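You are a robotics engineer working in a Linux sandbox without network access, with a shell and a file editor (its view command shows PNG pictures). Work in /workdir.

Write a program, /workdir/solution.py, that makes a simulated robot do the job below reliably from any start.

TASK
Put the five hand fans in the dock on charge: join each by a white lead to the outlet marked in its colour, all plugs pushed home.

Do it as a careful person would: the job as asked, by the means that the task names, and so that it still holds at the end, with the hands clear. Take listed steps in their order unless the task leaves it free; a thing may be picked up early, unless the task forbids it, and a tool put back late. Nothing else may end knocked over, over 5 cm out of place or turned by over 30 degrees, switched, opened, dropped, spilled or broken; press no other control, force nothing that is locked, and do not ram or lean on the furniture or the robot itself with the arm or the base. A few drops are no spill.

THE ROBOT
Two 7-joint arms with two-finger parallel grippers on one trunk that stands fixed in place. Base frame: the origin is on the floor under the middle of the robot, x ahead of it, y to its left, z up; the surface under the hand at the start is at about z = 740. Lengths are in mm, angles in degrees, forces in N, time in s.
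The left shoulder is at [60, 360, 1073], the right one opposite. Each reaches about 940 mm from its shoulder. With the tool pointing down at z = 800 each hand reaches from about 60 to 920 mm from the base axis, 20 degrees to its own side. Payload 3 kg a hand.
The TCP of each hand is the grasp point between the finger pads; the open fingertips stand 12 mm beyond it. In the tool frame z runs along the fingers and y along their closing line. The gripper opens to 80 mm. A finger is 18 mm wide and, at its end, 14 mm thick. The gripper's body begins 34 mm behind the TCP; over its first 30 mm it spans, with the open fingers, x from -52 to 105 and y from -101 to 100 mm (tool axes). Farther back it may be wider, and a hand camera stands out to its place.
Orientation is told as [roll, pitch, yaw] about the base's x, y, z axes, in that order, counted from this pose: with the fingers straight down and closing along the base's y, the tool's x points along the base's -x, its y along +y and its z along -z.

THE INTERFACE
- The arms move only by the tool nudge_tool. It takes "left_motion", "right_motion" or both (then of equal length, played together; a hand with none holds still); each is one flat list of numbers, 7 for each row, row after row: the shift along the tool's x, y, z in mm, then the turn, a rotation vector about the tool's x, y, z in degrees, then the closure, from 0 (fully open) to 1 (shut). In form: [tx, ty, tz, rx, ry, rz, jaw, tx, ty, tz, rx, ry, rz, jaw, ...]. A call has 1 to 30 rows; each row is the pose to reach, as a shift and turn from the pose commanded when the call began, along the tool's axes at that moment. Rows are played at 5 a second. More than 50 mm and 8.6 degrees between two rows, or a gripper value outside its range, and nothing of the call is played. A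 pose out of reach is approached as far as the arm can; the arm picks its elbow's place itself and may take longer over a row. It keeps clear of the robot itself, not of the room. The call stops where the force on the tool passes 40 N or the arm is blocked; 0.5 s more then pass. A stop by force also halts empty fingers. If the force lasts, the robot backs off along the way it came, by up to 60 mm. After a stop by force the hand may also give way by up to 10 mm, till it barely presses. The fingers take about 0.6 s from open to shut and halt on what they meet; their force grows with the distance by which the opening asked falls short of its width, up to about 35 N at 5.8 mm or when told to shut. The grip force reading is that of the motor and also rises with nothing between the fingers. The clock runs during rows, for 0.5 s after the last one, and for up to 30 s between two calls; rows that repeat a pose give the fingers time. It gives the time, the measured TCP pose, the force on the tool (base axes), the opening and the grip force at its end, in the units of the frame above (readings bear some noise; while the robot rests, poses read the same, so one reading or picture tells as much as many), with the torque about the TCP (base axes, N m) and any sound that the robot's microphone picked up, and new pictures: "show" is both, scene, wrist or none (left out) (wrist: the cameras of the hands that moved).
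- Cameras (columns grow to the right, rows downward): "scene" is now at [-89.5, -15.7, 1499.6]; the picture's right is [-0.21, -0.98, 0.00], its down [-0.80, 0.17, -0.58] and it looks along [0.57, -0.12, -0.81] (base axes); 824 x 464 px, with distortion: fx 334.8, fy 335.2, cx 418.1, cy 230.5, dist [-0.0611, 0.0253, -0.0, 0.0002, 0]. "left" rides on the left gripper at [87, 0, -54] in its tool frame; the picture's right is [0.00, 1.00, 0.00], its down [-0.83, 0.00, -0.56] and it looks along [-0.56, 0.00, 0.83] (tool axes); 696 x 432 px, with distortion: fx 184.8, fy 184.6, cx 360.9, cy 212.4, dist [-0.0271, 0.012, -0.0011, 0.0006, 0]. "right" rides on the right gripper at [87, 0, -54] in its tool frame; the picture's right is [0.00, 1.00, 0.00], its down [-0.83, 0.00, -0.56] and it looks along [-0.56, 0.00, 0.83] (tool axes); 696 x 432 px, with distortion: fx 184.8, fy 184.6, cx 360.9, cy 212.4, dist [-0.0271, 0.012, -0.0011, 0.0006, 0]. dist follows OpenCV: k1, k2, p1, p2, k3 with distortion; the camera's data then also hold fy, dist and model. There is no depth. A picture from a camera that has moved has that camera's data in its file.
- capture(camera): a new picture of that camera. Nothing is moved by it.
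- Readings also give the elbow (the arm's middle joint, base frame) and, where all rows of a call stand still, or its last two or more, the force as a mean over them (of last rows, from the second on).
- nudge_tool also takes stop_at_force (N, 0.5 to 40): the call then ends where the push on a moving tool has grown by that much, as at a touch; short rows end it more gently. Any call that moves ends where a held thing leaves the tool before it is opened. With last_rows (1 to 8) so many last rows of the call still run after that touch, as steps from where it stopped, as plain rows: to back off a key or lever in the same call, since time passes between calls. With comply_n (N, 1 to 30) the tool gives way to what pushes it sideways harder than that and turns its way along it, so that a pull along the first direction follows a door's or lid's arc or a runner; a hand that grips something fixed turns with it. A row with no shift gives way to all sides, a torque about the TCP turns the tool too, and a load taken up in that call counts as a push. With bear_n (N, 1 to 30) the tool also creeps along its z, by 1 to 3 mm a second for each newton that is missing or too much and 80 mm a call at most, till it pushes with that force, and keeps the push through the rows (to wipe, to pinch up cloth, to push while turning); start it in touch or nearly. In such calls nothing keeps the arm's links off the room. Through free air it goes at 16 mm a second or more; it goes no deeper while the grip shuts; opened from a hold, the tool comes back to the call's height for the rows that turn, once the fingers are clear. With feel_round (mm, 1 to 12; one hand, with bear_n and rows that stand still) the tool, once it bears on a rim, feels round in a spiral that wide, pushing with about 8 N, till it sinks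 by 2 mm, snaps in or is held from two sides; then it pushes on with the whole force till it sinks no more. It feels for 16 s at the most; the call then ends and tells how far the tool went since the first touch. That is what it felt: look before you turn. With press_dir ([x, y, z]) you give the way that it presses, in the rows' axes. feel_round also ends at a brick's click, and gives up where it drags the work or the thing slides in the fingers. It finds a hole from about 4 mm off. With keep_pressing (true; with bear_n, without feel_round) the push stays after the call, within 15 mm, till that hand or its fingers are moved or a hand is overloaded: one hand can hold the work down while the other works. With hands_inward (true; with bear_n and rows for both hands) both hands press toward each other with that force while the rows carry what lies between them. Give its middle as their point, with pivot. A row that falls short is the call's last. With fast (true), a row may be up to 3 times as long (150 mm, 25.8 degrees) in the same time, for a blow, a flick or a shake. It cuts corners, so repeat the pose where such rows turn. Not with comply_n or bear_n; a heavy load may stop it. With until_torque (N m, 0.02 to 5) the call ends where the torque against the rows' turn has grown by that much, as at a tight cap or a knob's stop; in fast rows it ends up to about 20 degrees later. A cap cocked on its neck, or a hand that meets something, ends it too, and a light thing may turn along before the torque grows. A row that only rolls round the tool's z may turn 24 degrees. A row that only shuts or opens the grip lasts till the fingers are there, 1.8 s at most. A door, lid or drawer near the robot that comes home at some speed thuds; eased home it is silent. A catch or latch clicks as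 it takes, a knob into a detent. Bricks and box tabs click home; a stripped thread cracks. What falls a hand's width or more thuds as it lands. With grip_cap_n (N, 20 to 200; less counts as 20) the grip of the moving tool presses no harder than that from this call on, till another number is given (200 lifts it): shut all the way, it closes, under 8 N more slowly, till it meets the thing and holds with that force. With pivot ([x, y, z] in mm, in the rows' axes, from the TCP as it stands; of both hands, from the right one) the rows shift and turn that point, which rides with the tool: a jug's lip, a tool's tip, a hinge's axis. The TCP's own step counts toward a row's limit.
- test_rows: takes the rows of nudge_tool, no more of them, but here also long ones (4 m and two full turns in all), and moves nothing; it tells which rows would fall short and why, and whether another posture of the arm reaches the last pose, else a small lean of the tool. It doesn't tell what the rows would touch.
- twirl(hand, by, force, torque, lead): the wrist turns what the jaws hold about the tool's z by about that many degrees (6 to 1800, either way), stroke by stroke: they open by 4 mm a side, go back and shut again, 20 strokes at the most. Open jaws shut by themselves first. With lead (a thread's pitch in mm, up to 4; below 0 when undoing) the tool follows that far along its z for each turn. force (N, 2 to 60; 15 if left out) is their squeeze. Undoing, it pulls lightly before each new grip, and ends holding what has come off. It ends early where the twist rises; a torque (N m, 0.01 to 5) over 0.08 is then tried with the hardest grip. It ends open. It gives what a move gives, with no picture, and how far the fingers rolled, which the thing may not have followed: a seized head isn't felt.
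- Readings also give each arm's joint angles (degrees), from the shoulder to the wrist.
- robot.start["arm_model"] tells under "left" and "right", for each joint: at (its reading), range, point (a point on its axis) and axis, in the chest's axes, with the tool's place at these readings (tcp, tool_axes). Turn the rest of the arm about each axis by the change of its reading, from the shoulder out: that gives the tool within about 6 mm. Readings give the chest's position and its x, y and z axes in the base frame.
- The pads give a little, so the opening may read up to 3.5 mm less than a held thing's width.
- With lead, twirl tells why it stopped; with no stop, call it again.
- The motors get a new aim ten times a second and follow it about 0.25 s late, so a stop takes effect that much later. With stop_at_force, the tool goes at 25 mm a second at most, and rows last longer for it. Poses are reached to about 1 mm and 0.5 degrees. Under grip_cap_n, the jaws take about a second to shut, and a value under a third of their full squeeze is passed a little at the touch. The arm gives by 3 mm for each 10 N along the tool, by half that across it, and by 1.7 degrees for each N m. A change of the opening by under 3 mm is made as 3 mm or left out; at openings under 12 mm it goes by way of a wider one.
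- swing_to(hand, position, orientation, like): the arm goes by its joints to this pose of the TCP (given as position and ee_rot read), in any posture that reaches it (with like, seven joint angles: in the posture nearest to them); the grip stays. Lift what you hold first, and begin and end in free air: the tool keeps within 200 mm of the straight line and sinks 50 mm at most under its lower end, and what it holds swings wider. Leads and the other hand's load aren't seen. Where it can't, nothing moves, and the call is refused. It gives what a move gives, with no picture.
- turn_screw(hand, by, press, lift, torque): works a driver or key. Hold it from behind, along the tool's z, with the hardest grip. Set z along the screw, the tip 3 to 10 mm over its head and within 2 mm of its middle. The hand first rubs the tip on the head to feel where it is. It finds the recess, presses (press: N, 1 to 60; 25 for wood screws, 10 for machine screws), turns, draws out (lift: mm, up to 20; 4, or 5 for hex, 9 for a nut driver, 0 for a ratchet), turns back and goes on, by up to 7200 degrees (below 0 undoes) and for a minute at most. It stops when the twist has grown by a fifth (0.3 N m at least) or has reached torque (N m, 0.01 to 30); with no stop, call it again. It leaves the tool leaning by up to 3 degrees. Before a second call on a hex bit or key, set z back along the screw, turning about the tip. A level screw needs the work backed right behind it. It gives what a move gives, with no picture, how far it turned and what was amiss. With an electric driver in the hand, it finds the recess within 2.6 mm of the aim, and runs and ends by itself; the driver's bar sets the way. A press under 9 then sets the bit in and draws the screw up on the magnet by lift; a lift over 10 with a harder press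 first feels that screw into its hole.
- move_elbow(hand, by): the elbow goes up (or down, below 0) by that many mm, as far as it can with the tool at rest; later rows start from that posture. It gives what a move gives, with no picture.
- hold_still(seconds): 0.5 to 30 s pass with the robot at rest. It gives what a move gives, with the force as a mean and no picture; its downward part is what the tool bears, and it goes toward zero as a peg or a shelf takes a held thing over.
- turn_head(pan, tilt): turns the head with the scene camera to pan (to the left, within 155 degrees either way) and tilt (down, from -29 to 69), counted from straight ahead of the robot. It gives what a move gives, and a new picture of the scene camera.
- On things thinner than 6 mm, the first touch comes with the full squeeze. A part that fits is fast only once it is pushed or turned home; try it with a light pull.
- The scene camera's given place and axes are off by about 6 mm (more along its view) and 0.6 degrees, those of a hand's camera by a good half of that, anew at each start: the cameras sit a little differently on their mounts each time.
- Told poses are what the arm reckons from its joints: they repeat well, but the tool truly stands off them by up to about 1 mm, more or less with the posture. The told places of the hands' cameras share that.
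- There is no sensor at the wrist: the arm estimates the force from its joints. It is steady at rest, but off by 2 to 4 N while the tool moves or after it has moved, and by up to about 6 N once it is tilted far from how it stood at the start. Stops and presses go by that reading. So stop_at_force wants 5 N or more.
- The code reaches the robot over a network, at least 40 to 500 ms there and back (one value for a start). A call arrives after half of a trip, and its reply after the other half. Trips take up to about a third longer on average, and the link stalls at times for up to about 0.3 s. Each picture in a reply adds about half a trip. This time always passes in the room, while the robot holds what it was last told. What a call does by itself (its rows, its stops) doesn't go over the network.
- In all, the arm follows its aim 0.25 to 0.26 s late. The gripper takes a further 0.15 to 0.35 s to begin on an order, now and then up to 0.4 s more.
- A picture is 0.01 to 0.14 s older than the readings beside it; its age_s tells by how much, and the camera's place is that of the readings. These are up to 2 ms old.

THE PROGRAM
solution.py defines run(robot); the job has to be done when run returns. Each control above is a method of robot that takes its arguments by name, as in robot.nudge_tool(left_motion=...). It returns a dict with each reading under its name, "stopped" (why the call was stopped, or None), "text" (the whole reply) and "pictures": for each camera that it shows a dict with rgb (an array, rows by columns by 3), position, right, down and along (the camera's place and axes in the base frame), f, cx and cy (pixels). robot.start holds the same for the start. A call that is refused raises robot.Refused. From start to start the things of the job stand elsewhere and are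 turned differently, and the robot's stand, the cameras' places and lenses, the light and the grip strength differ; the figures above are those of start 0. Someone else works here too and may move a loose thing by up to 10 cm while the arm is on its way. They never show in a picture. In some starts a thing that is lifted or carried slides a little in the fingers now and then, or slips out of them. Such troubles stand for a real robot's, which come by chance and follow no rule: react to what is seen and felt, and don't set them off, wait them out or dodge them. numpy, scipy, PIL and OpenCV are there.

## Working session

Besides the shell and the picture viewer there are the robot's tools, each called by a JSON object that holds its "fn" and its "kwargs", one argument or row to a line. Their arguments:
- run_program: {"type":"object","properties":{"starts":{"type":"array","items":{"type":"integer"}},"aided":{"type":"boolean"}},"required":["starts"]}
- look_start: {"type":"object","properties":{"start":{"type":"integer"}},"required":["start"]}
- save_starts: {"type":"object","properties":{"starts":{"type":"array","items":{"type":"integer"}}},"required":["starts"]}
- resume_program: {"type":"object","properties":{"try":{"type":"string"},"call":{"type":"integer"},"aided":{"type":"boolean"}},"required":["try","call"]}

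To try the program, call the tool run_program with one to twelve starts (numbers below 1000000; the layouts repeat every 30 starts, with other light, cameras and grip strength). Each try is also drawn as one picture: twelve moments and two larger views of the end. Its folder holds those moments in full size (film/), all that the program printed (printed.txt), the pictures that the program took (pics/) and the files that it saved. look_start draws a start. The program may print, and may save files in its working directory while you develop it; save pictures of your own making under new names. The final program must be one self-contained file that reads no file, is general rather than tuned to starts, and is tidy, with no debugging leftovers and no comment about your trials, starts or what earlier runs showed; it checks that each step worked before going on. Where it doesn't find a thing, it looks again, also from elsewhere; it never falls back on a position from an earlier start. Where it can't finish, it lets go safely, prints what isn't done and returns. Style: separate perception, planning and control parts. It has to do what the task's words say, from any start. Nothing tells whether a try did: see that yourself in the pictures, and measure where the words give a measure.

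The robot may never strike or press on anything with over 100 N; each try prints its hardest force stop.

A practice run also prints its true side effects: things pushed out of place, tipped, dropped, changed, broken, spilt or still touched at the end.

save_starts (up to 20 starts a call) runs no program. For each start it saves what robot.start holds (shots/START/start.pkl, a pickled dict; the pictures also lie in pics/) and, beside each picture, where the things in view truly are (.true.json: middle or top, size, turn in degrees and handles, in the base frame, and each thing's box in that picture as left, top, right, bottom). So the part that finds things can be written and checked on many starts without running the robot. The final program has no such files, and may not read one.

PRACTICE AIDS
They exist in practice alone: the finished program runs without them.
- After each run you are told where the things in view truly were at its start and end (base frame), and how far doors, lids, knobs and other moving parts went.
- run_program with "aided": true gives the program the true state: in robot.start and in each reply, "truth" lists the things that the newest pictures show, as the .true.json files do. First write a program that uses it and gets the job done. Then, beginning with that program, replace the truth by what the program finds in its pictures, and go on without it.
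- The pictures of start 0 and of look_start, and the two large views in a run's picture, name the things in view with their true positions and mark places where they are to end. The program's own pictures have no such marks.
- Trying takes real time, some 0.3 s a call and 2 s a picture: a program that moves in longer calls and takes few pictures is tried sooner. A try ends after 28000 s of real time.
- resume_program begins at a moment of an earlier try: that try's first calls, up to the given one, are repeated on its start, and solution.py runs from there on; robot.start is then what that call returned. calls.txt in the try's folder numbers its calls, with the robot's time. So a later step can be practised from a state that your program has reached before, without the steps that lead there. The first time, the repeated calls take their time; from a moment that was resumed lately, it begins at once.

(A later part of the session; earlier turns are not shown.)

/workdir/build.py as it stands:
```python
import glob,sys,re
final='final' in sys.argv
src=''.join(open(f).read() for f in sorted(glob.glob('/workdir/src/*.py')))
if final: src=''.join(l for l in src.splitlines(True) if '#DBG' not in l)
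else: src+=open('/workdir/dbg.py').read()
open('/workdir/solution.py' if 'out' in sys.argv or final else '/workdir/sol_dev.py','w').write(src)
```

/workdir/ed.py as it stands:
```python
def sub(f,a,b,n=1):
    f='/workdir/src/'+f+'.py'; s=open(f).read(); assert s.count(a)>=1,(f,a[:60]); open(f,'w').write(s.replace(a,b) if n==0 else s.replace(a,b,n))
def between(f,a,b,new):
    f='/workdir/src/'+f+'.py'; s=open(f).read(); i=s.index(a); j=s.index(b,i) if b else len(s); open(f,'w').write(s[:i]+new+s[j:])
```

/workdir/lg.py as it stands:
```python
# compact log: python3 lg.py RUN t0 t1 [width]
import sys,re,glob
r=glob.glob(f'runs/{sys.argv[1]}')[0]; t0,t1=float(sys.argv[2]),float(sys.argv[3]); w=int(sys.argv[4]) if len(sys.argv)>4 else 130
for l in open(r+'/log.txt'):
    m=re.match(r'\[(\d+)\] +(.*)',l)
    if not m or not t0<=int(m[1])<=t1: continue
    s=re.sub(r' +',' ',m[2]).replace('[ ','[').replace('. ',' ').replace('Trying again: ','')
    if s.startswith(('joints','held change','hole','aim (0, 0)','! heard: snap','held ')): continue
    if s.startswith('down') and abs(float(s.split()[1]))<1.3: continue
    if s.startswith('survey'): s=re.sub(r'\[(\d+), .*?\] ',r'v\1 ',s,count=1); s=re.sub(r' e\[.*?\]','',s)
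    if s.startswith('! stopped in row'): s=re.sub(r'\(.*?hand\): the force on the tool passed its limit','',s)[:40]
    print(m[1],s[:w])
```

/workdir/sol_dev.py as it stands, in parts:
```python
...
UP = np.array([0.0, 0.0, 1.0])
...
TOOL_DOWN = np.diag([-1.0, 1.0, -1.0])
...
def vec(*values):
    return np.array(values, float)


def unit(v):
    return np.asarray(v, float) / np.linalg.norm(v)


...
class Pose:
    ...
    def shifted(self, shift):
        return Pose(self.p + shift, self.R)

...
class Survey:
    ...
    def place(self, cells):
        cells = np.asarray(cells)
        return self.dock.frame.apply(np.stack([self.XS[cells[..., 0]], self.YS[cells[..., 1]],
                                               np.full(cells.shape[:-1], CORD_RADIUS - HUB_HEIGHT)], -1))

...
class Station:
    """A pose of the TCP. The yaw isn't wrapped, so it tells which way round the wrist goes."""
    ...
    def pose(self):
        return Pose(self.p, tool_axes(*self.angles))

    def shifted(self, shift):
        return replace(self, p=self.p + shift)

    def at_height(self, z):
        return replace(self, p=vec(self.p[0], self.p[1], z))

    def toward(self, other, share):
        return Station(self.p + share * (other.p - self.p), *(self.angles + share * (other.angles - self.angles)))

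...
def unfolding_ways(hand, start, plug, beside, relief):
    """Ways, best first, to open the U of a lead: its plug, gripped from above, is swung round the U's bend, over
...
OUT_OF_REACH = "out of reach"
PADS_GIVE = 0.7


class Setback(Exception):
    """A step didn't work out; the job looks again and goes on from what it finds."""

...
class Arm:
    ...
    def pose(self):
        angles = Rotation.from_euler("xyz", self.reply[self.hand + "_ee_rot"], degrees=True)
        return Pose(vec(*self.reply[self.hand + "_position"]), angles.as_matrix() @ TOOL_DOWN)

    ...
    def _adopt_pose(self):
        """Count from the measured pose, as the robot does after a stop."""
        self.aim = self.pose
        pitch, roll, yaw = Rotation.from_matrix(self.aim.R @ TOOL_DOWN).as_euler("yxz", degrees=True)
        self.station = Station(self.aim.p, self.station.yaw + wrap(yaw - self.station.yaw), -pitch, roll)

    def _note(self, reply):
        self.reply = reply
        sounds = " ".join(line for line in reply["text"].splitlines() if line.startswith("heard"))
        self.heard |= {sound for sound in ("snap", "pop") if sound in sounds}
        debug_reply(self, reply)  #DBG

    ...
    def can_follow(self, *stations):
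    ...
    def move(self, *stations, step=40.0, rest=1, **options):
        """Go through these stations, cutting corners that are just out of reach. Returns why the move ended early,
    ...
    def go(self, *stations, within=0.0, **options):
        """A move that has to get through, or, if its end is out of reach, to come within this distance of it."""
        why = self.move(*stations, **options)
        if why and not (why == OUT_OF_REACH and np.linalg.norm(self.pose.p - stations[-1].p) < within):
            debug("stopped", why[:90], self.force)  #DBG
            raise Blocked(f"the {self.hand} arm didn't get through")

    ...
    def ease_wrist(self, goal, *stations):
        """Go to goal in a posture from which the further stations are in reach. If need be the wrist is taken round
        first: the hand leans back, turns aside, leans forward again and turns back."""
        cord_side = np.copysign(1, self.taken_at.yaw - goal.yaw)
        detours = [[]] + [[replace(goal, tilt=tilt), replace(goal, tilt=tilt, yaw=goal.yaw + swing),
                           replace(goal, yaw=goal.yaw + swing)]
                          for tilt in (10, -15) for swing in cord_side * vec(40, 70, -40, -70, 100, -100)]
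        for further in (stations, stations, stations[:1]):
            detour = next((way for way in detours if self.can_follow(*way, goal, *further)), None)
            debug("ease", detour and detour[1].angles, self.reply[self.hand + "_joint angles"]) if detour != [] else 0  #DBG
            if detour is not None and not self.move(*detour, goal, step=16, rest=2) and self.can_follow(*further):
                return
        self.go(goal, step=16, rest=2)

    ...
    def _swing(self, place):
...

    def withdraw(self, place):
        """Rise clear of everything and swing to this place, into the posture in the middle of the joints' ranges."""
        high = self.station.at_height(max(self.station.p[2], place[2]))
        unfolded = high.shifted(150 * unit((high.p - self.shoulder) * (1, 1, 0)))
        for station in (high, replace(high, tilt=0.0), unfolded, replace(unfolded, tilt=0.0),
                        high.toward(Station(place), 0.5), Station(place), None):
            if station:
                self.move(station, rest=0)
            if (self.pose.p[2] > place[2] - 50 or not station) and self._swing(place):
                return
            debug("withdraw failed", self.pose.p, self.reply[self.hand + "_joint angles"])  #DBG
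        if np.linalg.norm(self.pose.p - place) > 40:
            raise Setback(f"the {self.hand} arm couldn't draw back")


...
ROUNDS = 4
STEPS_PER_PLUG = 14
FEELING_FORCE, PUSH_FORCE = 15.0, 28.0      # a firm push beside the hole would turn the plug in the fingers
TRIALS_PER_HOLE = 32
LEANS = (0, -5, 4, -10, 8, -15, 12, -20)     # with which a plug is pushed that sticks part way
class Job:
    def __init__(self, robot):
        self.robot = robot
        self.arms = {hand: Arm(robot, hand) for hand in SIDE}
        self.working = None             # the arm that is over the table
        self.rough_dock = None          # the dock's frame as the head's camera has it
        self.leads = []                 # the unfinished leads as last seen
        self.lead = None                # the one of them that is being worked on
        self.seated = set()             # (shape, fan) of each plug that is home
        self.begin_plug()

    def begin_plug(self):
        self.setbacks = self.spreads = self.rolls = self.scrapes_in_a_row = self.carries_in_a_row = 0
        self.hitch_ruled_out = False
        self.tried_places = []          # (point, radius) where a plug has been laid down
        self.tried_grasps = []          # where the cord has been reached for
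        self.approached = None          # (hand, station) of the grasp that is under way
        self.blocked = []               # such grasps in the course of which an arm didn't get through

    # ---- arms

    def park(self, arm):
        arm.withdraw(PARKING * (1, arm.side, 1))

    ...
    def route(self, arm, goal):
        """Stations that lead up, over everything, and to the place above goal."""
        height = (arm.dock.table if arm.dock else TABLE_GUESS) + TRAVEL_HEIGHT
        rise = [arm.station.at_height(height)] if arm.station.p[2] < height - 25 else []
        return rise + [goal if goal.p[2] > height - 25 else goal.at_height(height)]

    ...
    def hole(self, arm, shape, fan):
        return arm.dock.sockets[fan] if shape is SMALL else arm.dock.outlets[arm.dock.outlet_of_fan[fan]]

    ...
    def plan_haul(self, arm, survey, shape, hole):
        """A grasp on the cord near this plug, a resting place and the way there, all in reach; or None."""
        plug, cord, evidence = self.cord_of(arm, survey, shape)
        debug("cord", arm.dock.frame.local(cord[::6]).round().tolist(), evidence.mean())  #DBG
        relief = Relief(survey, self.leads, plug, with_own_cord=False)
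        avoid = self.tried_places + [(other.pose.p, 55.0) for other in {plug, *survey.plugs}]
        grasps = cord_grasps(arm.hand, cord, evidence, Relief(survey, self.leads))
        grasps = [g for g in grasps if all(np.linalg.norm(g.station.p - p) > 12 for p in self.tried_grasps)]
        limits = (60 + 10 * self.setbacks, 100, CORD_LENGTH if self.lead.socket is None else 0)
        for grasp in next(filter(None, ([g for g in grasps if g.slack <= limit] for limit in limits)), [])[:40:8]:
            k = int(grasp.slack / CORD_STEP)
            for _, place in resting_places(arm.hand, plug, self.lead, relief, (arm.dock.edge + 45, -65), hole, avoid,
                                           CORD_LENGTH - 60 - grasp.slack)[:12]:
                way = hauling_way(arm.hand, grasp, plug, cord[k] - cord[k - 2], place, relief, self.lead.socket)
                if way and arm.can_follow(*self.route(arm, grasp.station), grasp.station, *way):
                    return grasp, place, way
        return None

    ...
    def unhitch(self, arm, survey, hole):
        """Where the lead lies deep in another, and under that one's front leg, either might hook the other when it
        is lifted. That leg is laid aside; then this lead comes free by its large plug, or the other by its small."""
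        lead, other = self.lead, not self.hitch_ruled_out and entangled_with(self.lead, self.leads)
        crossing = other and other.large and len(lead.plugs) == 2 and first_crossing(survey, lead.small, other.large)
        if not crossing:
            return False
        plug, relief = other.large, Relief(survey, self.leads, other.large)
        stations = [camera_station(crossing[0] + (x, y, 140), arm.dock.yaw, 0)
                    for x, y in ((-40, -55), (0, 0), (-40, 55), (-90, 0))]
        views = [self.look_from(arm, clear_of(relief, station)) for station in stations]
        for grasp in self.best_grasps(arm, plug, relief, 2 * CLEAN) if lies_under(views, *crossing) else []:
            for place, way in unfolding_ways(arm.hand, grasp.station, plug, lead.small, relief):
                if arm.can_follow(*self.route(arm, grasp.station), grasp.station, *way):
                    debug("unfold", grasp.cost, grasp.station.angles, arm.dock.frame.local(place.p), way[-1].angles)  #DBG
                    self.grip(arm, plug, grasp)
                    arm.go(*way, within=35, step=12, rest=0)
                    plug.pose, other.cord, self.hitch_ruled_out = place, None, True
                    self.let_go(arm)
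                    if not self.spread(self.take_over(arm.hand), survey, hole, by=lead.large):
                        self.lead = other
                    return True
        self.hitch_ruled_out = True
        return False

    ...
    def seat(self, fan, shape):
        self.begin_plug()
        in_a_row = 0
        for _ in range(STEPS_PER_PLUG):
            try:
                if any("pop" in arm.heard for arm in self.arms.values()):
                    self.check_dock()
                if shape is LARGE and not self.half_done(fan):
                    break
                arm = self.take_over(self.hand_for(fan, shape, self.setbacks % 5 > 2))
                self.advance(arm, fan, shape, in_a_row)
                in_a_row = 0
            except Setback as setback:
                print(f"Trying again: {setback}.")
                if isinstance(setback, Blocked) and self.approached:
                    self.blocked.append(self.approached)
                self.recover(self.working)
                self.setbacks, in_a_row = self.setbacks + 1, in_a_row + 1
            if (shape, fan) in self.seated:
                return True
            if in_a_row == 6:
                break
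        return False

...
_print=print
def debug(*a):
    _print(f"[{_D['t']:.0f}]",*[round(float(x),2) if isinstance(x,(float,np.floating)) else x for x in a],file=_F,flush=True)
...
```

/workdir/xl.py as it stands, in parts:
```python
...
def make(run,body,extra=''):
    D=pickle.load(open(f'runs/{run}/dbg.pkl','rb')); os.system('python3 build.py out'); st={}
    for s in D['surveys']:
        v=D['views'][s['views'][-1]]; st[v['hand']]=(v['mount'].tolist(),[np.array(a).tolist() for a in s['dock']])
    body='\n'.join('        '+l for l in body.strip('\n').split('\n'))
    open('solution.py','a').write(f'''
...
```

```bash
cd /workdir; python3 lg.py 064_start167 985 1110 230 | grep -v "tether"; python3 lg.py 064_start167 1640 1690 230 | grep -v "tether";  grep -c "withdraw failed" runs/06[34]_*/log.txt | grep -v ":0"
```

```text
991 survey 15 v124 7 plugs; 
991 lane [12.3 146.8 -17.8] 0.89
991 leads *[- -128,155 d26] [7,-228 -30,-229 d15c] [-12,203 -49,194 d11c] [-45,-211 -99,-204 d23c]
991 leaning True 0.0 -0.03 0.44
1003 close 129 l[291 196 745.] h179 r0 p-0 s0.79 e[-0.9 -0 -1.1] tilt90
1009 grip 16.2
1009 transfer 0 6 [-130 117 -34.]
1018 ease [-100 -15 0.] [-56.3, -37.7, 105.6, 167.9, -0.6, -23.3, 61.7]
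1034 aim (0.5, 0.0, 0)
1039 push [0.4 -0.1 -6.4] [2.1 1.1 -5.6] False 16.2
1042 push [-0.2 -0.5 -9.2] [2.1 1.7 1.1] True 16.2
1047 after 131
1047 FAN 3 -170.0
1048 ! left hand out of reach, approached as far as the arm can: row 1 (row 1: the arm would meet the robot's body; short by 37.0 mm and 0.0 degrees)
1048 withdraw failed [347.8 130 875.7] [-63.2, 93.8, 80.1, 172.9, -142.2, 105.7, 103.4]
1049 ! left hand out of reach, approached as far as the arm can: row 1 (row 1: the arm would meet the robot's body; short by 31.0 mm and 7.0 degrees)
1049 withdraw failed [347.8 130 875.7] [-63.2, 93.8, 80.1, 172.9, -142.2, 105.7, 103.4]
1050 ! left hand out of reach, approached as far as the arm can: row 1 (row 1: the arm would meet the robot's body; short by 10.0 mm and 0.0 degrees)
1051 ! left hand out of reach, approached as far as the arm can: row 1 (row 1: the arm would meet the robot's body; short by 25.0 mm and 0.0 degrees)
1052 ! left hand out of reach, approached as far as the arm can: row 1 (row 1: the arm would meet the robot's body; short by 25.0 mm and 0.0 degrees)
1052 ! left hand out of reach, approached as far as the arm can: row 1 (row 1: the arm would meet the robot's body; short by 25.0 mm and 0.0 degrees)
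1053 ! left hand out of reach, approached as far as the arm can: row 1 (row 1: the arm would meet the robot's body; short by 25.0 mm and 0.0 degrees)
1054 ! left hand out of reach, approached as far as the arm can: row 1 (row 1: the arm would meet the robot's body; short by 25.0 mm and 0.0 degrees)
1055 ! left hand out of reach, approached as far as the arm can: row 1 (row 1: the arm would meet the robot's body; short by 25.0 mm and 0.0 degrees)
1055 ! left hand out of reach, approached as far as the arm can: row 1 (row 1: the arm would meet the robot's body; short by 25.0 mm and 0.0 degrees)
1056 ! left hand out of reach, approached as far as the arm can: row 1 (row 1: the arm would meet the robot's body; short by 25.0 mm and 0.0 degrees)
1057 ! left hand out of reach, approached as far as the arm can: row 1 (row 1: the arm would meet the robot's body; short by 25.0 mm and 0.0 degrees)
1058 ! left hand out of reach, approached as far as the arm can: row 1 (row 1: the arm would meet the robot's body; short by 25.0 mm and 0.0 degrees)
1058 ! left hand out of reach, approached as far as the arm can: row 1 (row 1: the arm would meet the robot's body; short by 25.0 mm and 0.0 degrees)
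1059 ! left hand out of reach, approached as far as the arm can: row 1 (row 1: the arm would meet the robot's body; short by 25.0 mm and 0.0 degrees)
1060 ! left hand out of reach, approached as far as the arm can: row 1 (row 1: the arm would meet the robot's body; short by 25.0 mm and 0.0 degrees)
1061 ! left hand out of reach, approached as far as the arm can: row 1 (row 1: the arm would meet the robot's body; short by 25.0 mm and 0.0 degrees)
1062 ! left hand out of reach, approached as far as the arm can: row 1 (row 1: the arm would meet the robot's body; short by 25.0 mm and 0.0 degrees)
1062 ! left hand out of reach, approached as far as the arm can: row 1 (row 1: the arm would meet the robot's body; short by 25.0 mm and 0.0 degrees)
1063 ! left hand out of reach, approached as far as the arm can: row 1 (row 1: the arm would meet the robot's body; short by 25.0 mm and 0.0 degrees)
1064 ! left hand out of reach, approached as far as the arm can: row 1 (row 1: the arm would meet the robot's body; short by 25.0 mm and 0.0 degrees)
1065 ! left hand out of reach, approached as far as the arm can: row 1 (row 1: the arm would meet the robot's body; short by 25.0 mm and 0.0 degrees)
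1066 ! left hand out of reach, approached as far as the arm can: row 1 (row 1: the arm would meet the robot's body; short by 25.0 mm and 0.0 degrees)
1066 ! left hand out of reach, approached as far as the arm can: row 1 (row 1: the arm would meet the robot's body; short by 25.0 mm and 0.0 degrees)
1067 ! left hand out of reach, approached as far as the arm can: row 1 (row 1: the arm would meet the robot's body; short by 25.0 mm and 0.0 degrees)
1068 ! left hand out of reach, approached as far as the arm can: row 1 (row 1: the arm would meet the robot's body; short by 25.0 mm and 0.0 degrees)
1069 ! left hand out of reach, approached as far as the arm can: row 1 (row 1: the arm would meet the robot's body; short by 25.0 mm and 0.0 degrees)
1069 ! left hand out of reach, approached as far as the arm can: row 1 (row 1: the arm would meet the robot's body; short by 25.0 mm and 0.0 degrees)
1069 withdraw failed [362.2 117.8 898.9] [-60.5, 98.7, 84.8, 170.6, -139.5, 109.6, 99.9]
1070 ! left hand out of reach, approached as far as the arm can: row 1 (row 1: the arm would meet the robot's body; short by 35.0 mm and 7.0 degrees)
1070 withdraw failed [362.2 117.8 898.9] [-60.5, 98.7, 84.8, 170.6, -139.5, 109.6, 99.9]
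1071 ! left hand out of reach, approached as far as the arm can: row 1 (row 1: the arm would meet the robot's body; short by 40.0 mm and 3.0 degrees)
1071 withdraw failed [362.2 117.8 898.9] [-60.5, 98.7, 84.8, 170.6, -139.5, 109.6, 99.9]
1072 ! left hand out of reach, approached as far as the arm can: row 1 (row 1: the arm would meet the robot's body; short by 39.0 mm and 4.0 degrees)
1072 withdraw failed [362.2 117.8 898.9] [-60.5, 98.7, 84.8, 170.6, -139.5, 109.6, 99.9]
1075 ! heard: pop | stopped (left hand): the force on the tool passed its limit at 41 N (the readings are from after the stop); the commanded pose is now the
1075 withdraw failed [465.3 196 863.8] [-34.3, 46.7, 74.7, 147.7, -107.0, 101.8, 72.7]
1075 SETBACK the left arm couldn't draw back.
1092 final 136
1092 stands large 0.33
1092 SETBACK The large plug of fan 2 from the left has come out.
1107 survey 16 v137 7 plugs; 
1107 lane [13.4 118 107.5] 0.61
1107 leads [- -28,150 d58] [-12,203 -49,194 d3c] *[-45,-212 -99,-206 d20c] [7,-228 -30,-229 d21c]
1107 leaning False 0.01 -0.02 0.43
1107 layout right large 0.0 [-93.2 0 0 ] [-90.1 0 0 ] [[-112.0, -210.0, -30.0], [-112.0, 175.0, -30.0]]
1640 ! right hand out of reach, approached as far as the arm can: row 1 (row 1: the arm would meet the robot's body; short by 29.0 mm and 0.0 degrees)
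1640 ! right hand out of reach, approached as far as the arm can: row 1 (row 1: the arm would meet the robot's body; short by 29.0 mm and 0.0 degrees)
1641 ! right hand out of reach, approached as far as the arm can: row 1 (row 1: the arm would meet the robot's body; short by 29.0 mm and 0.0 degrees)
1642 ! right hand out of reach, approached as far as the arm can: row 1 (row 1: the arm would meet the robot's body; short by 29.0 mm and 0.0 degrees)
1643 ! right hand out of reach, approached as far as the arm can: row 1 (row 1: the arm would meet the robot's body; short by 29.0 mm and 0.0 degrees)
1644 ! right hand out of reach, approached as far as the arm can: row 1 (row 1: the arm would meet the robot's body; short by 29.0 mm and 0.0 degrees)
1644 ! right hand out of reach, approached as far as the arm can: row 1 (row 1: the arm would meet the robot's body; short by 29.0 mm and 0.0 degrees)
1645 ! right hand out of reach, approached as far as the arm can: row 1 (row 1: the arm would meet the robot's body; short by 29.0 mm and 0.0 degrees)
1646 ! right hand out of reach, approached as far as the arm can: row 1 (row 1: the arm would meet the robot's body; short by 29.0 mm and 0.0 degrees)
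1647 ! right hand out of reach, approached as far as the arm can: row 1 (row 1: the arm would meet the robot's body; short by 29.0 mm and 0.0 degrees)
1647 ! right hand out of reach, approached as far as the arm can: row 1 (row 1: the arm would meet the robot's body; short by 29.0 mm and 0.0 degrees)
1648 ! right hand out of reach, approached as far as the arm can: row 1 (row 1: the arm would meet the robot's body; short by 29.0 mm and 0.0 degrees)
1649 ! right hand out of reach, approached as far as the arm can: row 1 (row 1: the arm would meet the robot's body; short by 29.0 mm and 0.0 degrees)
1650 ! right hand out of reach, approached as far as the arm can: row 1 (row 1: the arm would meet the robot's body; short by 29.0 mm and 0.0 degrees)
1650 ! right hand out of reach, approached as far as the arm can: row 1 (row 1: the arm would meet the robot's body; short by 29.0 mm and 0.0 degrees)
1651 ! right hand out of reach, approached as far as the arm can: row 1 (row 1: the arm would meet the robot's body; short by 29.0 mm and 0.0 degrees)
1652 ! right hand out of reach, approached as far as the arm can: row 1 (row 1: the arm would meet the robot's body; short by 29.0 mm and 0.0 degrees)
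1653 ! right hand out of reach, approached as far as the arm can: row 1 (row 1: the arm would meet the robot's body; short by 29.0 mm and 0.0 degrees)
1654 ! right hand out of reach, approached as far as the arm can: row 1 (row 1: the arm would meet the robot's body; short by 29.0 mm and 0.0 degrees)
1654 ! right hand out of reach, approached as far as the arm can: row 1 (row 1: the arm would meet the robot's body; short by 29.0 mm and 0.0 degrees)
1655 ! right hand out of reach, approached as far as the arm can: row 1 (row 1: the arm would meet the robot's body; short by 29.0 mm and 0.0 degrees)
1655 withdraw failed [314.7 178.2 834.9] [129.9, 91.5, -85.6, 98.1, 68.2, 88.3, 96.1]
1656 ! right hand out of reach, approached as far as the arm can: row 1 (row 1: the arm would meet the robot's body; short by 40.0 mm and 6.0 degrees)
1656 withdraw failed [314.7 178.2 834.9] [129.9, 91.5, -85.6, 98.1, 68.2, 88.3, 96.1]
1657 ! right hand out of reach, approached as far as the arm can: row 1 (row 1: the arm would meet the other arm; short by 36.0 mm and 0.0 degrees)
1657 withdraw failed [314.7 178.2 834.9] [129.9, 91.5, -85.6, 98.1, 68.2, 88.3, 96.1]
1658 ! right hand out of reach, approached as far as the arm can: row 1 (row 1: the arm would meet the other arm; short by 36.0 mm and 4.0 degrees)
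1658 withdraw failed [314.6 178.2 834.9] [129.9, 91.5, -85.6, 98.1, 68.2, 88.3, 96.1]
1658 ! right hand out of reach, approached as far as the arm can: row 1 (row 1: the arm would meet the robot's body; short by 35.0 mm and 7.0 degrees)
1658 withdraw failed [314.6 178.2 834.9] [129.9, 91.5, -85.6, 98.1, 68.2, 88.3, 96.1]
1659 ! right hand out of reach, approached as far as the arm can: row 1 (row 1: the arm would meet the robot's body; short by 21.0 mm and 7.0 degrees)
1660 ! right hand out of reach, approached as far as the arm can: row 1 (row 1: the arm would meet the robot's body; short by 21.0 mm and 7.0 degrees)
1661 ! right hand out of reach, approached as far as the arm can: row 1 (row 1: the arm would meet the robot's body; short by 21.0 mm and 7.0 degrees)
1661 ! right hand out of reach, approached as far as the arm can: row 1 (row 1: the arm would meet the robot's body; short by 21.0 mm and 7.0 degrees)
1662 ! right hand out of reach, approached as far as the arm can: row 1 (row 1: the arm would meet the robot's body; short by 21.0 mm and 7.0 degrees)
1663 ! right hand out of reach, approached as far as the arm can: row 1 (row 1: the arm would meet the robot's body; short by 21.0 mm and 7.0 degrees)
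1664 ! right hand out of reach, approached as far as the arm can: row 1 (row 1: the arm would meet the robot's body; short by 21.0 mm and 7.0 degrees)
1665 ! right hand out of reach, approached as far as the arm can: row 1 (row 1: the arm would meet the robot's body; short by 21.0 mm and 7.0 degrees)
1666 ! right hand out of reach, approached as far as the arm can: row 1 (row 1: the arm would meet the robot's body; short by 21.0 mm and 7.0 degrees)
1666 ! right hand out of reach, approached as far as the arm can: row 1 (row 1: the arm would meet the robot's body; short by 21.0 mm and 7.0 degrees)
1667 ! right hand out of reach, approached as far as the arm can: row 1 (row 1: the arm would meet the robot's body; short by 21.0 mm and 7.0 degrees)
1668 ! right hand out of reach, approached as far as the arm can: row 1 (row 1: the arm would meet the robot's body; short by 21.0 mm and 7.0 degrees)
1669 ! right hand out of reach, approached as far as the arm can: row 1 (row 1: the arm would meet the robot's body; short by 21.0 mm and 7.0 degrees)
1669 ! right hand out of reach, approached as far as the arm can: row 1 (row 1: the arm would meet the robot's body; short by 21.0 mm and 7.0 degrees)
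1670 ! right hand out of reach, approached as far as the arm can: row 1 (row 1: the arm would meet the robot's body; short by 21.0 mm and 7.0 degrees)
1671 ! right hand out of reach, approached as far as the arm can: row 1 (row 1: the arm would meet the robot's body; short by 21.0 mm and 7.0 degrees)
1672 ! right hand out of reach, approached as far as the arm can: row 1 (row 1: the arm would meet the robot's body; short by 21.0 mm and 7.0 degrees)
1672 ! right hand out of reach, approached as far as the arm can: row 1 (row 1: the arm would meet the robot's body; short by 21.0 mm and 7.0 degrees)
1673 ! right hand out of reach, approached as far as the arm can: row 1 (row 1: the arm would meet the robot's body; short by 21.0 mm and 7.0 degrees)
1674 ! right hand out of reach, approached as far as the arm can: row 1 (row 1: the arm would meet the robot's body; short by 21.0 mm and 7.0 degrees)
1675 ! right hand out of reach, approached as far as the arm can: row 1 (row 1: the arm would meet the robot's body; short by 21.0 mm and 7.0 degrees)
1676 ! right hand out of reach, approached as far as the arm can: row 1 (row 1: the arm would meet the robot's body; short by 21.0 mm and 7.0 degrees)
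1676 ! right hand out of reach, approached as far as the arm can: row 1 (row 1: the arm would meet the robot's body; short by 21.0 mm and 7.0 degrees)
1677 ! right hand out of reach, approached as far as the arm can: row 1 (row 1: the arm would meet the robot's body; short by 21.0 mm and 7.0 degrees)
1678 ! right hand out of reach, approached as far as the arm can: row 1 (row 1: the arm would meet the robot's body; short by 21.0 mm and 7.0 degrees)
1679 ! right hand out of reach, approached as far as the arm can: row 1 (row 1: the arm would meet the robot's body; short by 21.0 mm and 7.0 degrees)
1679 withdraw failed [314.6 178.2 834.9] [129.9, 91.5, -85.6, 98.1, 68.2, 88.3, 96.1]
1681 ! stopped (right hand): the force on the tool passed its limit at 40 N (the readings are from after the stop); the commanded pose is now the measured on
1681 withdraw failed [365.7 57 790.8] [111.4, 71.0, -67.2, 102.5, 51.9, 88.0, 77.8]
1681 SETBACK the right arm couldn't draw back.
runs/064_start146/log.txt:4
runs/064_start147/log.txt:3
runs/064_start167/log.txt:20
```

```bash
cd /workdir; cat x9.py | head -30; grep -n "swing_to" runs/064_start167/calls.txt | sed -n 1,3p; awk '$2>1630 && $2<1645' runs/064_start167/calls.txt | cut -c1-150 | head; python3 lg.py 064_start167 1560 1639 200 | grep -v "tether\|out of reach" | tail -8; grep -n "def tool_axes" -A6 src/a_base.py
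```

```text
import xl,sys
run,fan,seated,hand=sys.argv[1],int(sys.argv[2]),sys.argv[3],sys.argv[4]
xl.make(run,f'''
fan={fan}; J.seated={{(SMALL if s[0]=='S' else LARGE,int(s[1])) for s in "{seated}".split(',')}}
arm=J.working=J.arms['{hand}']; J.lead=Lead(socket=arm.dock.sockets[fan]); J.leads=[J.lead]
b=J.begin_plug
def bp(): b(); J.carries_in_a_row=1
J.begin_plug=bp
debug('result',J.seat(fan,LARGE))
''')
2:2 3.6 s swing_to
4:4 7.2 s swing_to
25:25 44.5 s swing_to
1002 1630.5 s nudge_tool
1003 1632.3 s nudge_tool
1004 1633.5 s nudge_tool
1005 1635.5 s nudge_tool
1006 1636.2 s nudge_tool
1007 1637.0 s nudge_tool
1008 1637.8 s nudge_tool
1009 1638.6 s nudge_tool
1010 1639.6 s nudge_tool
1011 1640.3 s nudge_tool
1582 close 205 l[300 188 744.] h-158 r0 p0 s0.70 e[0.5 -1.1 -0.5] tilt90
1606 survey 25 v206 4 plugs; 
1606 lane [12.6 138.6 42.2] 0.76
1606 lane [12.5 270.1 -22.5] 0.82
1606 leads [- -30,146 d15] *[- -113,134 d16] [8,-228 -29,-230 d18c]
1606 leaning False 0.02 0.02 0.46
1606 scrape large [319.9 165.8 760.4] [-63.7 24 0 ] [-6.2 12.6 -0 ]
1626 close 212 l[308 177 744.] h-153 r0 p0 s0.67 e[1.1 1.1 -0.5] tilt90
114:def tool_axes(yaw=0.0, tilt=0.0, roll=0.0):
115-    """Fingers down, then swung forward by tilt (the camera's side goes low), sideways by roll, and turned by yaw."""
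116-    return Rotation.from_euler("yxz", (-tilt, roll, yaw), degrees=True).as_matrix() @ TOOL_DOWN
117-
118-
119-@dataclass
120-class Pose:
```

```bash
cd /workdir; python3 build.py; cat sol_dev.py > solution.py; cat >> solution.py <<'EOF'

def run(robot):
    J=Job(robot)
    for a in J.arms.values(): J.park(a)
    for hand,p,ang,like in (('left',(347.8,130,875.7),(0,42,0),[-63.2,93.8,80.1,172.9,-142.2,105.7,103.4]),('right',(314.7,178.2,834.9),(-60,24,0),[129.9,91.5,-85.6,98.1,68.2,88.3,96.1])):
        arm=J.arms[hand]; st=Station(vec(*p),*ang)
        e=Rotation.from_matrix(st.pose.R@TOOL_DOWN).as_euler('xyz',degrees=True)
        try: arm._note(robot.swing_to(hand=hand,position=list(p),orientation=[float(x) for x in e],like=like))
        except robot.Refused as r: _print('refused',r); continue
        arm.station=st; arm._adopt_pose(); _print(hand,arm.pose.p,arm.reply[hand+'_joint angles'],arm.reply[hand+'_elbow'])
        def scan():
            h=arm.station
            for tilt in (h.tilt,0,h.tilt+15):
                _print(' tilt',round(tilt),[(dx,dy) for dx in (-60,0,40,80,150) for dy in (-150,-60,0,60,150) if arm.can_follow(replace(h,tilt=tilt).shifted(vec(dx,dy*arm.side,0)).at_height(1000))])
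            _print(' yaw',[dy for dy in (-90,-45,45,90) if arm.can_follow(replace(h,yaw=h.yaw+dy).at_height(1000))])
        scan()
        for by in (100,100,-100,-100,-100):
            try:
                r=robot.move_elbow(hand=hand,by=by); arm._note(r); arm._adopt_pose(); _print('elbow',by,r[hand+'_elbow'],r[hand+'_joint angles'],r['stopped'],arm.can_follow(arm.station.at_height(1000)))
            except robot.Refused as r: _print('refused',by,r)
        try: J.park(arm)
        except Setback as s: _print(s)
EOF
```

```text
(no output)
```

{"fn": "run_program", "kwargs": {
  "starts": [17],
  "aided": true
}}

```text
start 17: the program ran to its end; ended at 7 s after 6 calls; force stops 0; side effects: none; picture: runs/065_start17/film.png
truly, at the start (base frame, mm): white lead middle [374.0, 352.0, 743.0]; large plug middle [375.0, 243.0, 744.0], turned -175.0 degrees; small plug middle [413.0, 247.0, 744.0], turned -168.0 degrees; white lead middle [320.0, 382.0, 743.0]; large plug middle [285.0, 277.0, 744.0], turned 171.0 degrees; small plug middle [322.0, 271.0, 744.0], turned 172.0 degrees; white lead middle [311.0, -64.0, 742.0]; large plug middle [301.0, 47.0, 744.0], turned -4.0 degrees; small plug middle [339.0, 44.0, 744.0], turned -4.0 degrees; white lead middle [413.0, -299.0, 742.0]; large plug middle [390.0, -190.0, 744.0], turned 2.0 degrees; small plug middle [428.0, -189.0, 744.0], turned 2.0 degrees; white lead middle [335.0, -277.0, 742.0]; large plug middle [320.0, -167.0, 744.0], turned -2.0 degrees; small plug middle [358.0, -168.0, 744.0], turned -2.0 degrees; yellow hand fan middle [547.0, 260.0, 769.0], turned -90.0 degrees
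truly, at the end (base frame, mm): white lead middle [374.0, 352.0, 743.0]; large plug middle [375.0, 243.0, 744.0], turned -175.0 degrees; small plug middle [413.0, 247.0, 744.0], turned -168.0 degrees; white lead middle [320.0, 382.0, 743.0]; large plug middle [285.0, 277.0, 744.0], turned 171.0 degrees; small plug middle [322.0, 271.0, 744.0], turned 172.0 degrees; white lead middle [311.0, -64.0, 742.0]; large plug middle [301.0, 47.0, 744.0], turned -4.0 degrees; small plug middle [339.0, 44.0, 744.0], turned -4.0 degrees; white lead middle [413.0, -299.0, 742.0]; large plug middle [390.0, -190.0, 744.0], turned 2.0 degrees; small plug middle [428.0, -189.0, 744.0], turned 2.0 degrees; white lead middle [335.0, -277.0, 742.0]; large plug middle [320.0, -167.0, 744.0], turned -2.0 degrees; small plug middle [358.0, -168.0, 744.0], turned -2.0 degrees; yellow hand fan middle [547.0, 260.0, 769.0], turned -90.0 degrees
refused it found no way there; nothing moved
refused it found no way there; nothing moved
```

```bash
cd /workdir; cat xl.py; awk '$2>1044 && $2<1049' runs/064_start167/calls.txt; awk '$2>1624 && $2<1637' runs/064_start167/calls.txt
```

```text
# helper: build an experiment solution. xl.make(RUN, body) ; body gets J (with docks), robot
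import pickle,os,numpy as np
def make(run,body,extra=''):
    D=pickle.load(open(f'runs/{run}/dbg.pkl','rb')); os.system('python3 build.py out'); st={}
    for s in D['surveys']:
        v=D['views'][s['views'][-1]]; st[v['hand']]=(v['mount'].tolist(),[np.array(a).tolist() for a in s['dock']])
    body='\n'.join('        '+l for l in body.strip('\n').split('\n'))
    open('solution.py','a').write(f'''
{extra}
def snap(robot,tag=''):
    r=robot.capture(camera='scene'); _D.setdefault('scenes',[]).append((_D['t'],cv2.imencode('.jpg',r['pictures']['scene']['rgb'])[1]))
    debug('snap',len(_D['scenes'])-1,tag); return r.get('truth')
def run(robot):
    J=Job(robot)
    for h,(m,d) in {st}.items():
        a=J.arms[h]; a.mount=np.array(m); a.dock=Dock(Pose(np.array(d[0]),np.array(d[1])),np.array(d[2]),np.array(d[3]),d[4]); a.dock.edge=-168.0
    L,R=J.arms['left'],J.arms['right']; dock=L.dock
    try:
{body}
    finally: debug_end(robot)
''')
617 1044.1 s nudge_tool
618 1045.4 s nudge_tool
619 1047.4 s nudge_tool
620 1047.5 s capture
621 1048.3 s nudge_tool
997 1624.4 s nudge_tool
998 1626.0 s nudge_tool
999 1626.1 s capture
1000 1627.8 s nudge_tool
1001 1629.1 s nudge_tool
1002 1630.5 s nudge_tool
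1003 1632.3 s nudge_tool
1004 1633.5 s nudge_tool
1005 1635.5 s nudge_tool
1006 1636.2 s nudge_tool
```

```bash
cd /workdir; cat > x10.py <<'EOF'
import xl,sys
xl.make('064_start167',f'''
arm=J.arms['{sys.argv[1]}']; hand=arm.hand
_print(hand,arm.pose.p,arm.station.angles,arm.reply[hand+'_joint angles'],arm.reply[hand+'_elbow'])
h=arm.station
for tilt in (h.tilt,0,h.tilt+15):
    _print(' tilt',round(tilt),[(dx,dy) for dx in (-60,0,40,80,150) for dy in (-150,-60,0,60,150) if arm.can_follow(replace(h,tilt=tilt).shifted(vec(dx,dy*arm.side,0)).at_height(1000))])
_print(' yaw',[dy for dy in (-90,-45,45,90) if arm.can_follow(replace(h,yaw=h.yaw+dy).at_height(1000))])
for by in (60,60,60,-60,-60,-60,-60,-60):
    try:
        r=robot.move_elbow(hand=hand,by=by); arm._note(r); arm._adopt_pose(); _print('elbow',by,r[hand+'_elbow'],r[hand+'_joint angles'],r['stopped'],arm.can_follow(arm.station.at_height(1000)))
    except robot.Refused as r: _print('refused',by,r)
''')
EOF
python3 x10.py left
```

```text
(no output)
```

{"fn": "resume_program", "kwargs": {
  "try": "064_start167",
  "call": 619,
  "aided": true
}}

```text
start 167: the program ran to its end; ended at 1061 s after 95 calls; force stops 0; side effects: none; picture: runs/066_start167/film.png
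truly, at the start (base frame, mm): white lead middle [374.0, 352.0, 743.0]; large plug middle [375.0, 243.0, 744.0], turned -175.0 degrees; small plug middle [413.0, 247.0, 744.0], turned -168.0 degrees; white lead middle [320.0, 382.0, 743.0]; large plug middle [285.0, 277.0, 744.0], turned 171.0 degrees; small plug middle [322.0, 271.0, 744.0], turned 172.0 degrees; white lead middle [311.0, -64.0, 742.0]; large plug middle [301.0, 47.0, 744.0], turned -4.0 degrees; small plug middle [339.0, 44.0, 744.0], turned -4.0 degrees; white lead middle [413.0, -299.0, 742.0]; large plug middle [390.0, -190.0, 744.0], turned 2.0 degrees; small plug middle [428.0, -189.0, 744.0], turned 2.0 degrees; white lead middle [335.0, -277.0, 742.0]; large plug middle [320.0, -167.0, 744.0], turned -2.0 degrees; small plug middle [358.0, -168.0, 744.0], turned -2.0 degrees; yellow hand fan middle [547.0, 260.0, 769.0], turned -90.0 degrees
truly, at the end (base frame, mm): white lead middle [339.0, 336.0, 742.0]; large plug middle [371.0, 235.0, 744.0], turned -149.0 degrees; small plug middle [408.0, 244.0, 744.0], turned -147.0 degrees; white lead middle [486.0, 132.0, 811.0]; large plug middle [420.0, 130.0, 788.0], turned -90.0 degrees; small plug middle [536.0, 149.0, 794.0], turned 92.0 degrees; white lead middle [490.0, 11.0, 839.0]; large plug middle [420.0, 40.0, 788.0], turned -90.0 degrees; small plug middle [536.0, 40.0, 794.0], turned 92.0 degrees; white lead middle [413.0, -299.0, 742.0]; large plug middle [390.0, -190.0, 744.0], turned 2.0 degrees; small plug middle [428.0, -189.0, 744.0], turned 2.0 degrees; white lead middle [339.0, -278.0, 742.0]; large plug middle [320.0, -165.0, 744.0], turned -4.0 degrees; small plug middle [375.0, -172.0, 744.0], turned -4.0 degrees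; blue hand fan middle [546.0, 150.0, 769.0], turned -90.0 degrees
left [348.1 130.  875.7] [ 0.5 43.2 -0.1] [-63.3, 93.9, 80.1, 172.9, -142.2, 105.6, 103.3] [274.1, 604.1, 1038.1]
 tilt 43 [(40, -150), (80, -150), (150, -150), (150, -60), (150, 0)]
 tilt 0 [(150, -150)]
 tilt 58 [(0, -150), (40, -150), (80, -150), (80, -60), (150, -150), (150, -60), (150, 0), (150, 60)]
 yaw []
elbow 60 [274.1, 604.1, 1038.1] [-63.2, 93.8, 80.1, 172.9, -142.2, 105.7, 103.4] None False
elbow 60 [274.1, 604.1, 1038.1] [-63.2, 93.8, 80.1, 172.9, -142.2, 105.7, 103.4] None False
elbow 60 [274.1, 604.1, 1038.1] [-63.2, 93.8, 80.1, 172.9, -142.2, 105.7, 103.4] None False
elbow -60 [268.0, 603.9, 1010.8] [-64.2, 98.1, 77.8, 173.5, -145.8, 108.4, 100.1] None False
elbow -60 [268.0, 603.9, 1010.8] [-64.2, 98.1, 77.8, 173.5, -145.8, 108.4, 100.2] None False
elbow -60 [268.0, 603.9, 1010.8] [-64.2, 98.1, 77.8, 173.5, -145.8, 108.4, 100.2] None False
elbow -60 [268.0, 603.9, 1010.8] [-64.2, 98.1, 77.8, 173.5, -145.8, 108.4, 100.2] None False
elbow -60 [268.0, 603.9, 1010.8] [-64.2, 98.1, 77.8, 173.5, -145.8, 108.4, 100.2] None False
```

```bash
cd /workdir; cat > /tmp/e.py <<'EOF'
from ed import *
between('g_ctl','    def withdraw(self, place):',None,'''    def _rise(self, height):
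        """Go up to this height: straight, or on a slant where the arm would meet the trunk."""
        high = self.station.at_height(max(self.station.p[2], height))
        slants = (replace(high, tilt=high.tilt + lean).shifted(vec(x, y * self.side, 0)) for x, y, lean in RISING_SLANTS)
        straight = high.p[2] - self.station.p[2] < 50 or self.can_follow(high.at_height(height - 45))
        self.move(high if straight else next(filter(self.can_follow, slants), high), rest=0)

    def withdraw(self, place):
        """Rise clear of everything and swing to this place, into the posture in the middle of the joints' ranges."""
        self._rise(place[2])
        high = self.station.at_height(max(self.station.p[2], place[2]))
        unfolded = high.shifted(150 * unit((high.p - self.shoulder) * (1, 1, 0)))
        for station in (None, replace(high, tilt=0.0), unfolded, replace(unfolded, tilt=0.0),
                        high.toward(Station(place), 0.5), Station(place)):
            if station:
                self.move(station, rest=0)
            if self.pose.p[2] > place[2] - 50 and self._swing(place):
                return
            debug("withdraw failed", self.pose.p, self.reply[self.hand + "_joint angles"])  #DBG
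        if np.linalg.norm(self.pose.p - place) > 40 and not self._swing(place):
            raise Setback(f"the {self.hand} arm couldn't draw back")
''')
sub('g_ctl','PADS_GIVE = 0.7\n','''PADS_GIVE = 0.7
# (ahead, outward, added tilt) of the ways up that an arm tries when it is folded against the trunk.
RISING_SLANTS = [(40, 0, 0), (0, 80, 0), (0, -80, 0), (40, -150, 0), (80, -60, 15), (80, 150, 0), (150, 0, 0),
                 (150, -150, 0), (-60, 150, 0), (150, 60, 15)]
''')
sub('g_ctl','''        if why and not (why == OUT_OF_REACH and np.linalg.norm(self.pose.p - stations[-1].p) < within):''',
'''        if why and ("force" in why or np.linalg.norm(self.pose.p - stations[-1].p) >= within):''')
sub('h_job','''            for place, way in unfolding_ways(arm.hand, grasp.station, plug, lead.small, relief):
                if arm.can_follow(*self.route(arm, grasp.station), grasp.station, *way):''','''            for place, way in unfolding_ways(arm.hand, grasp.station, plug, lead.small, relief):
                tried = any(np.linalg.norm(place.p - point) < radius for point, radius in self.tried_places)
                if not tried and arm.can_follow(*self.route(arm, grasp.station), grasp.station, *way):''')
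sub('h_job','''                    arm.go(*way, within=35, step=12, rest=0)
''','''                    self.approached = None
                    self.tried_places.append((place.p, 50.0))
                    arm.go(*way, within=75, step=12, rest=0)
                    arm.move(arm.station.at_height(way[-1].p[2]), step=12, rest=0)
''')
sub('h_job','''        grasps = [g for g in grasps if all(np.linalg.norm(g.station.p - p) > 12 for p in self.tried_grasps)]
''','''        shunned = [(point, 12.0) for point in self.tried_grasps] + [
            (self.hole(arm, *key) + 35 * UP, 55.0) for key in self.seated]
        grasps = [g for g in grasps if all(np.linalg.norm(g.station.p - point) > radius for point, radius in shunned)]
''')
sub('h_job','STEPS_PER_PLUG = 14\n','STEPS_PER_PLUG = 14\nMOST_SETBACKS = 22          # in the whole job\n')
sub('h_job','''        self.seated = set()             # (shape, fan) of each plug that is home
''','''        self.seated = set()             # (shape, fan) of each plug that is home
        self.all_setbacks = 0
''')
sub('h_job','''                self.setbacks, in_a_row = self.setbacks + 1, in_a_row + 1
''','''                self.setbacks, self.all_setbacks, in_a_row = self.setbacks + 1, self.all_setbacks + 1, in_a_row + 1
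                if self.all_setbacks == MOST_SETBACKS:
                    raise Setback("too much has gone wrong") from setback
''')
EOF
PYTHONPATH=. python3 /tmp/e.py; grep -n "within=" src/*.py | cut -c1-150; grep -h "left the tool" runs/064_start152/log.txt | head -2; python3 build.py; awk 'length>120 && !/#DBG/' src/*.py; python3 lg.py 064_start149 255 760 200 | grep -v "push\|^... aim\|out of reach\|close\|caged\|after\|lane\|tether\|lean "
```

```text
src/g_ctl.py:121:    def go(self, *stations, within=0.0, **options):
src/h_job.py:305:                arm.go(*aloft, within=10, step=12)
src/h_job.py:439:        arm.go(*stations, within=25, step=16, rest=0)
src/h_job.py:482:                    arm.go(*way, within=75, step=12, rest=0)
[1359]    ! stopped in row 3 (right hand): the held thing left the tool; the commanded pose is now the measured one
[1359] stopped stopped in row 3 (right hand): the held thing left the tool; the commanded pose is now the [-0.7 -1.9 -0.1]
        slants = (replace(high, tilt=high.tilt + lean).shifted(vec(x, y * self.side, 0)) for x, y, lean in RISING_SLANTS)
257 down 3.73 [-0.1 -0.5 2.3]
266 grip 16.5
266 transfer 0 6 [-130 0 -34.]
335 SETBACK the large plug didn't go into its hole.
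363 survey 4 v44 9 plugs; s[456 17 748.] h-22 r0 p-6 s0.44 FALSE
363 leads [-89,-268 -127,-275 d14c] [-1,-175 -38,-166 d20c] [-81,186 -118,180 d19c] [-1,203 -39,201 d22c] *[- - d60]
384 cord [[-42.0, -219.0, 62.0], [-37.0, -194.0, 74.0], [-26.0, -174.0, 93.0], [-18.0, -148.0, 107.0], [-10.0, -122.0, 118.0], [-3.0, -94.0, 125.0], [4.0, -66.0, 118.0]] 0.39
384 SETBACK the large plug isn't in sight.
403 survey 5 v54 9 plugs; l[459 16 750.] h159 r83 p0 s0.57 tilt90
403 leads [-1,-175 -38,-165 d17c] [-81,186 -119,180 d16c] [-89,-268 -127,-276 d15c] *[- -110,-73 d63] [-1,202 -40,201 d19c]
403 leaning False 83.25 0.06 1.49
403 roll -68 [-21.4 0 0 ]
428 grip 8.4
458 survey 6 v61 9 plugs; s[461 15 744.] h160 r0 p-0 s0.45 FALSE
458 leads [-2,-175 -38,-166 d17c] [-89,-268 -127,-276 d13c] [-81,186 -119,180 d18c] [-1,202 -40,201 d19c] *[- - d60]
458 SETBACK the large plug isn't in sight.
491 survey 7 v67 9 plugs; s[460 17 745.] h161 r0 p-0 s0.43 FALSE
491 leads [-81,188 -119,181 d13c] [-89,-266 -127,-273 d10c] [-2,-174 -39,-165 d20c] [-2,204 -40,202 d14c] *[- - d60]
511 cord [[-46.0, -172.0, 66.0], [-40.0, -143.0, 72.0], [-34.0, -119.0, 87.0], [-28.0, -97.0, 106.0], [-20.0, -70.0, 116.0], [-13.0, -41.0, 120.0], [-0.0, -15.0, 119.0]] 0.36
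511 SETBACK the large plug isn't in sight.
530 survey 8 v78 9 plugs; s[457 18 749.] h-22 r2 p-4 s0.45 FALSE
530 leads [-89,-268 -128,-275 d16c] [-81,186 -119,180 d18c] [-2,-175 -39,-166 d20c] [-2,203 -40,201 d19c] *[- - d60]
555 cord [[-44.0, -223.0, 61.0], [-38.0, -198.0, 76.0], [-29.0, -175.0, 93.0], [-21.0, -150.0, 107.0], [-12.0, -124.0, 120.0], [-5.0, -96.0, 124.0], [2.0, -68.0, 117.0]] 0.37
555 SETBACK the large plug isn't in sight.
574 survey 9 v89 9 plugs; l[460 17 749.] h158 r83 p-0 s0.58 tilt90
574 leads [-2,-175 -38,-165 d16c] [-89,-268 -127,-276 d14c] [-81,186 -119,180 d15c] *[- -109,-72 d62] [-2,202 -40,201 d18c]
574 cord [[-84.0, -83.0, -24.0], [-56.0, -88.0, -17.0], [-33.0, -83.0, 3.0], [-13.0, -81.0, 25.0], [2.0, -58.0, 30.0], [9.0, -31.0, 18.0], [29.0, -18.0, 2.0]] 0.84
574 haul 25.0 2.04 [505 1.5 755.7] -1.8 [456.7 164.6 744 ] 105.0
597 down -1.53 [0.2 -1.6 0.9]
601 grip 2.5
635 survey 10 v96 10 plugs; s[446 220 744.] h109 r0 p0 s0.59 FALSE / s[428 389 746.] h108 r90 p0 s0.38 FALSE
635 leads [-1,-175 -38,-165 d18c] [-81,186 -119,180 d18c] [-89,-268 -127,-276 d14c] [-2,203 -40,201 d18c] *[- - d60] [-123,130 - d60]
635 SETBACK the large plug isn't in sight.
666 survey 11 v102 9 plugs; s[446 221 744.] h108 r0 p0 s0.49 FALSE
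666 leads [-89,-268 -127,-276 d9c] [-2,-175 -39,-166 d18c] [-81,186 -119,180 d15c] [-1,203 -40,201 d17c] *[- - d60]
687 cord [[-45.0, -234.0, 79.0], [-36.0, -205.0, 82.0], [-31.0, -177.0, 89.0], [-20.0, -156.0, 106.0], [-14.0, -130.0, 120.0], [-6.0, -102.0, 124.0], [-0.0, -73.0, 120.0]] 0.37
687 SETBACK the large plug isn't in sight.
706 survey 12 v113 9 plugs; s[446 223 744.] h-71 r0 p-0 s0.42 FALSE
706 leads [-89,-268 -127,-275 d12c] [-1,-175 -38,-166 d20c] [-81,186 -118,179 d18c] [-1,203 -39,201 d22c] *[- - d60]
727 cord [[50.0, 67.0, -5.0], [27.0, 76.0, 11.0], [15.0, 69.0, 36.0], [15.0, 50.0, 59.0], [15.0, 37.0, 86.0], [14.0, 20.0, 109.0], [14.0, -8.0, 114.0]] 0.52
727 haul 40.0 7.65 [593.4 165.6 791 ] 7.66 [486.7 14.6 744 ] -105.0
735 down -2.09 [1.3 -0.7 3.7]
738 grip 0.0
738 SETBACK the fingers missed the cord.
759 survey 13 v124 9 plugs; l[451 220 748.] h104 r78 p2 s0.69 tilt90
759 leads [-81,187 -119,181 d12c] *[- -118,128 d51] [-89,-267 -127,-273 d11c] [-2,204 -40,202 d13c] [-2,-174 -39,-165 d21c]
759 cord [[-111.0, 102.0, -26.0], [-99.0, 78.0, -15.0], [-73.0, 72.0, -3.0], [-49.0, 68.0, 14.0], [-21.0, 73.0, 18.0], [5.0, 83.0, 9.0], [32.0, 78.0, 2.0]] 0.89
759 haul 10.0 1.96 [459.3 187.8 752.3] -73.03 [446.8 -14.1 744.8] -90.0
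```

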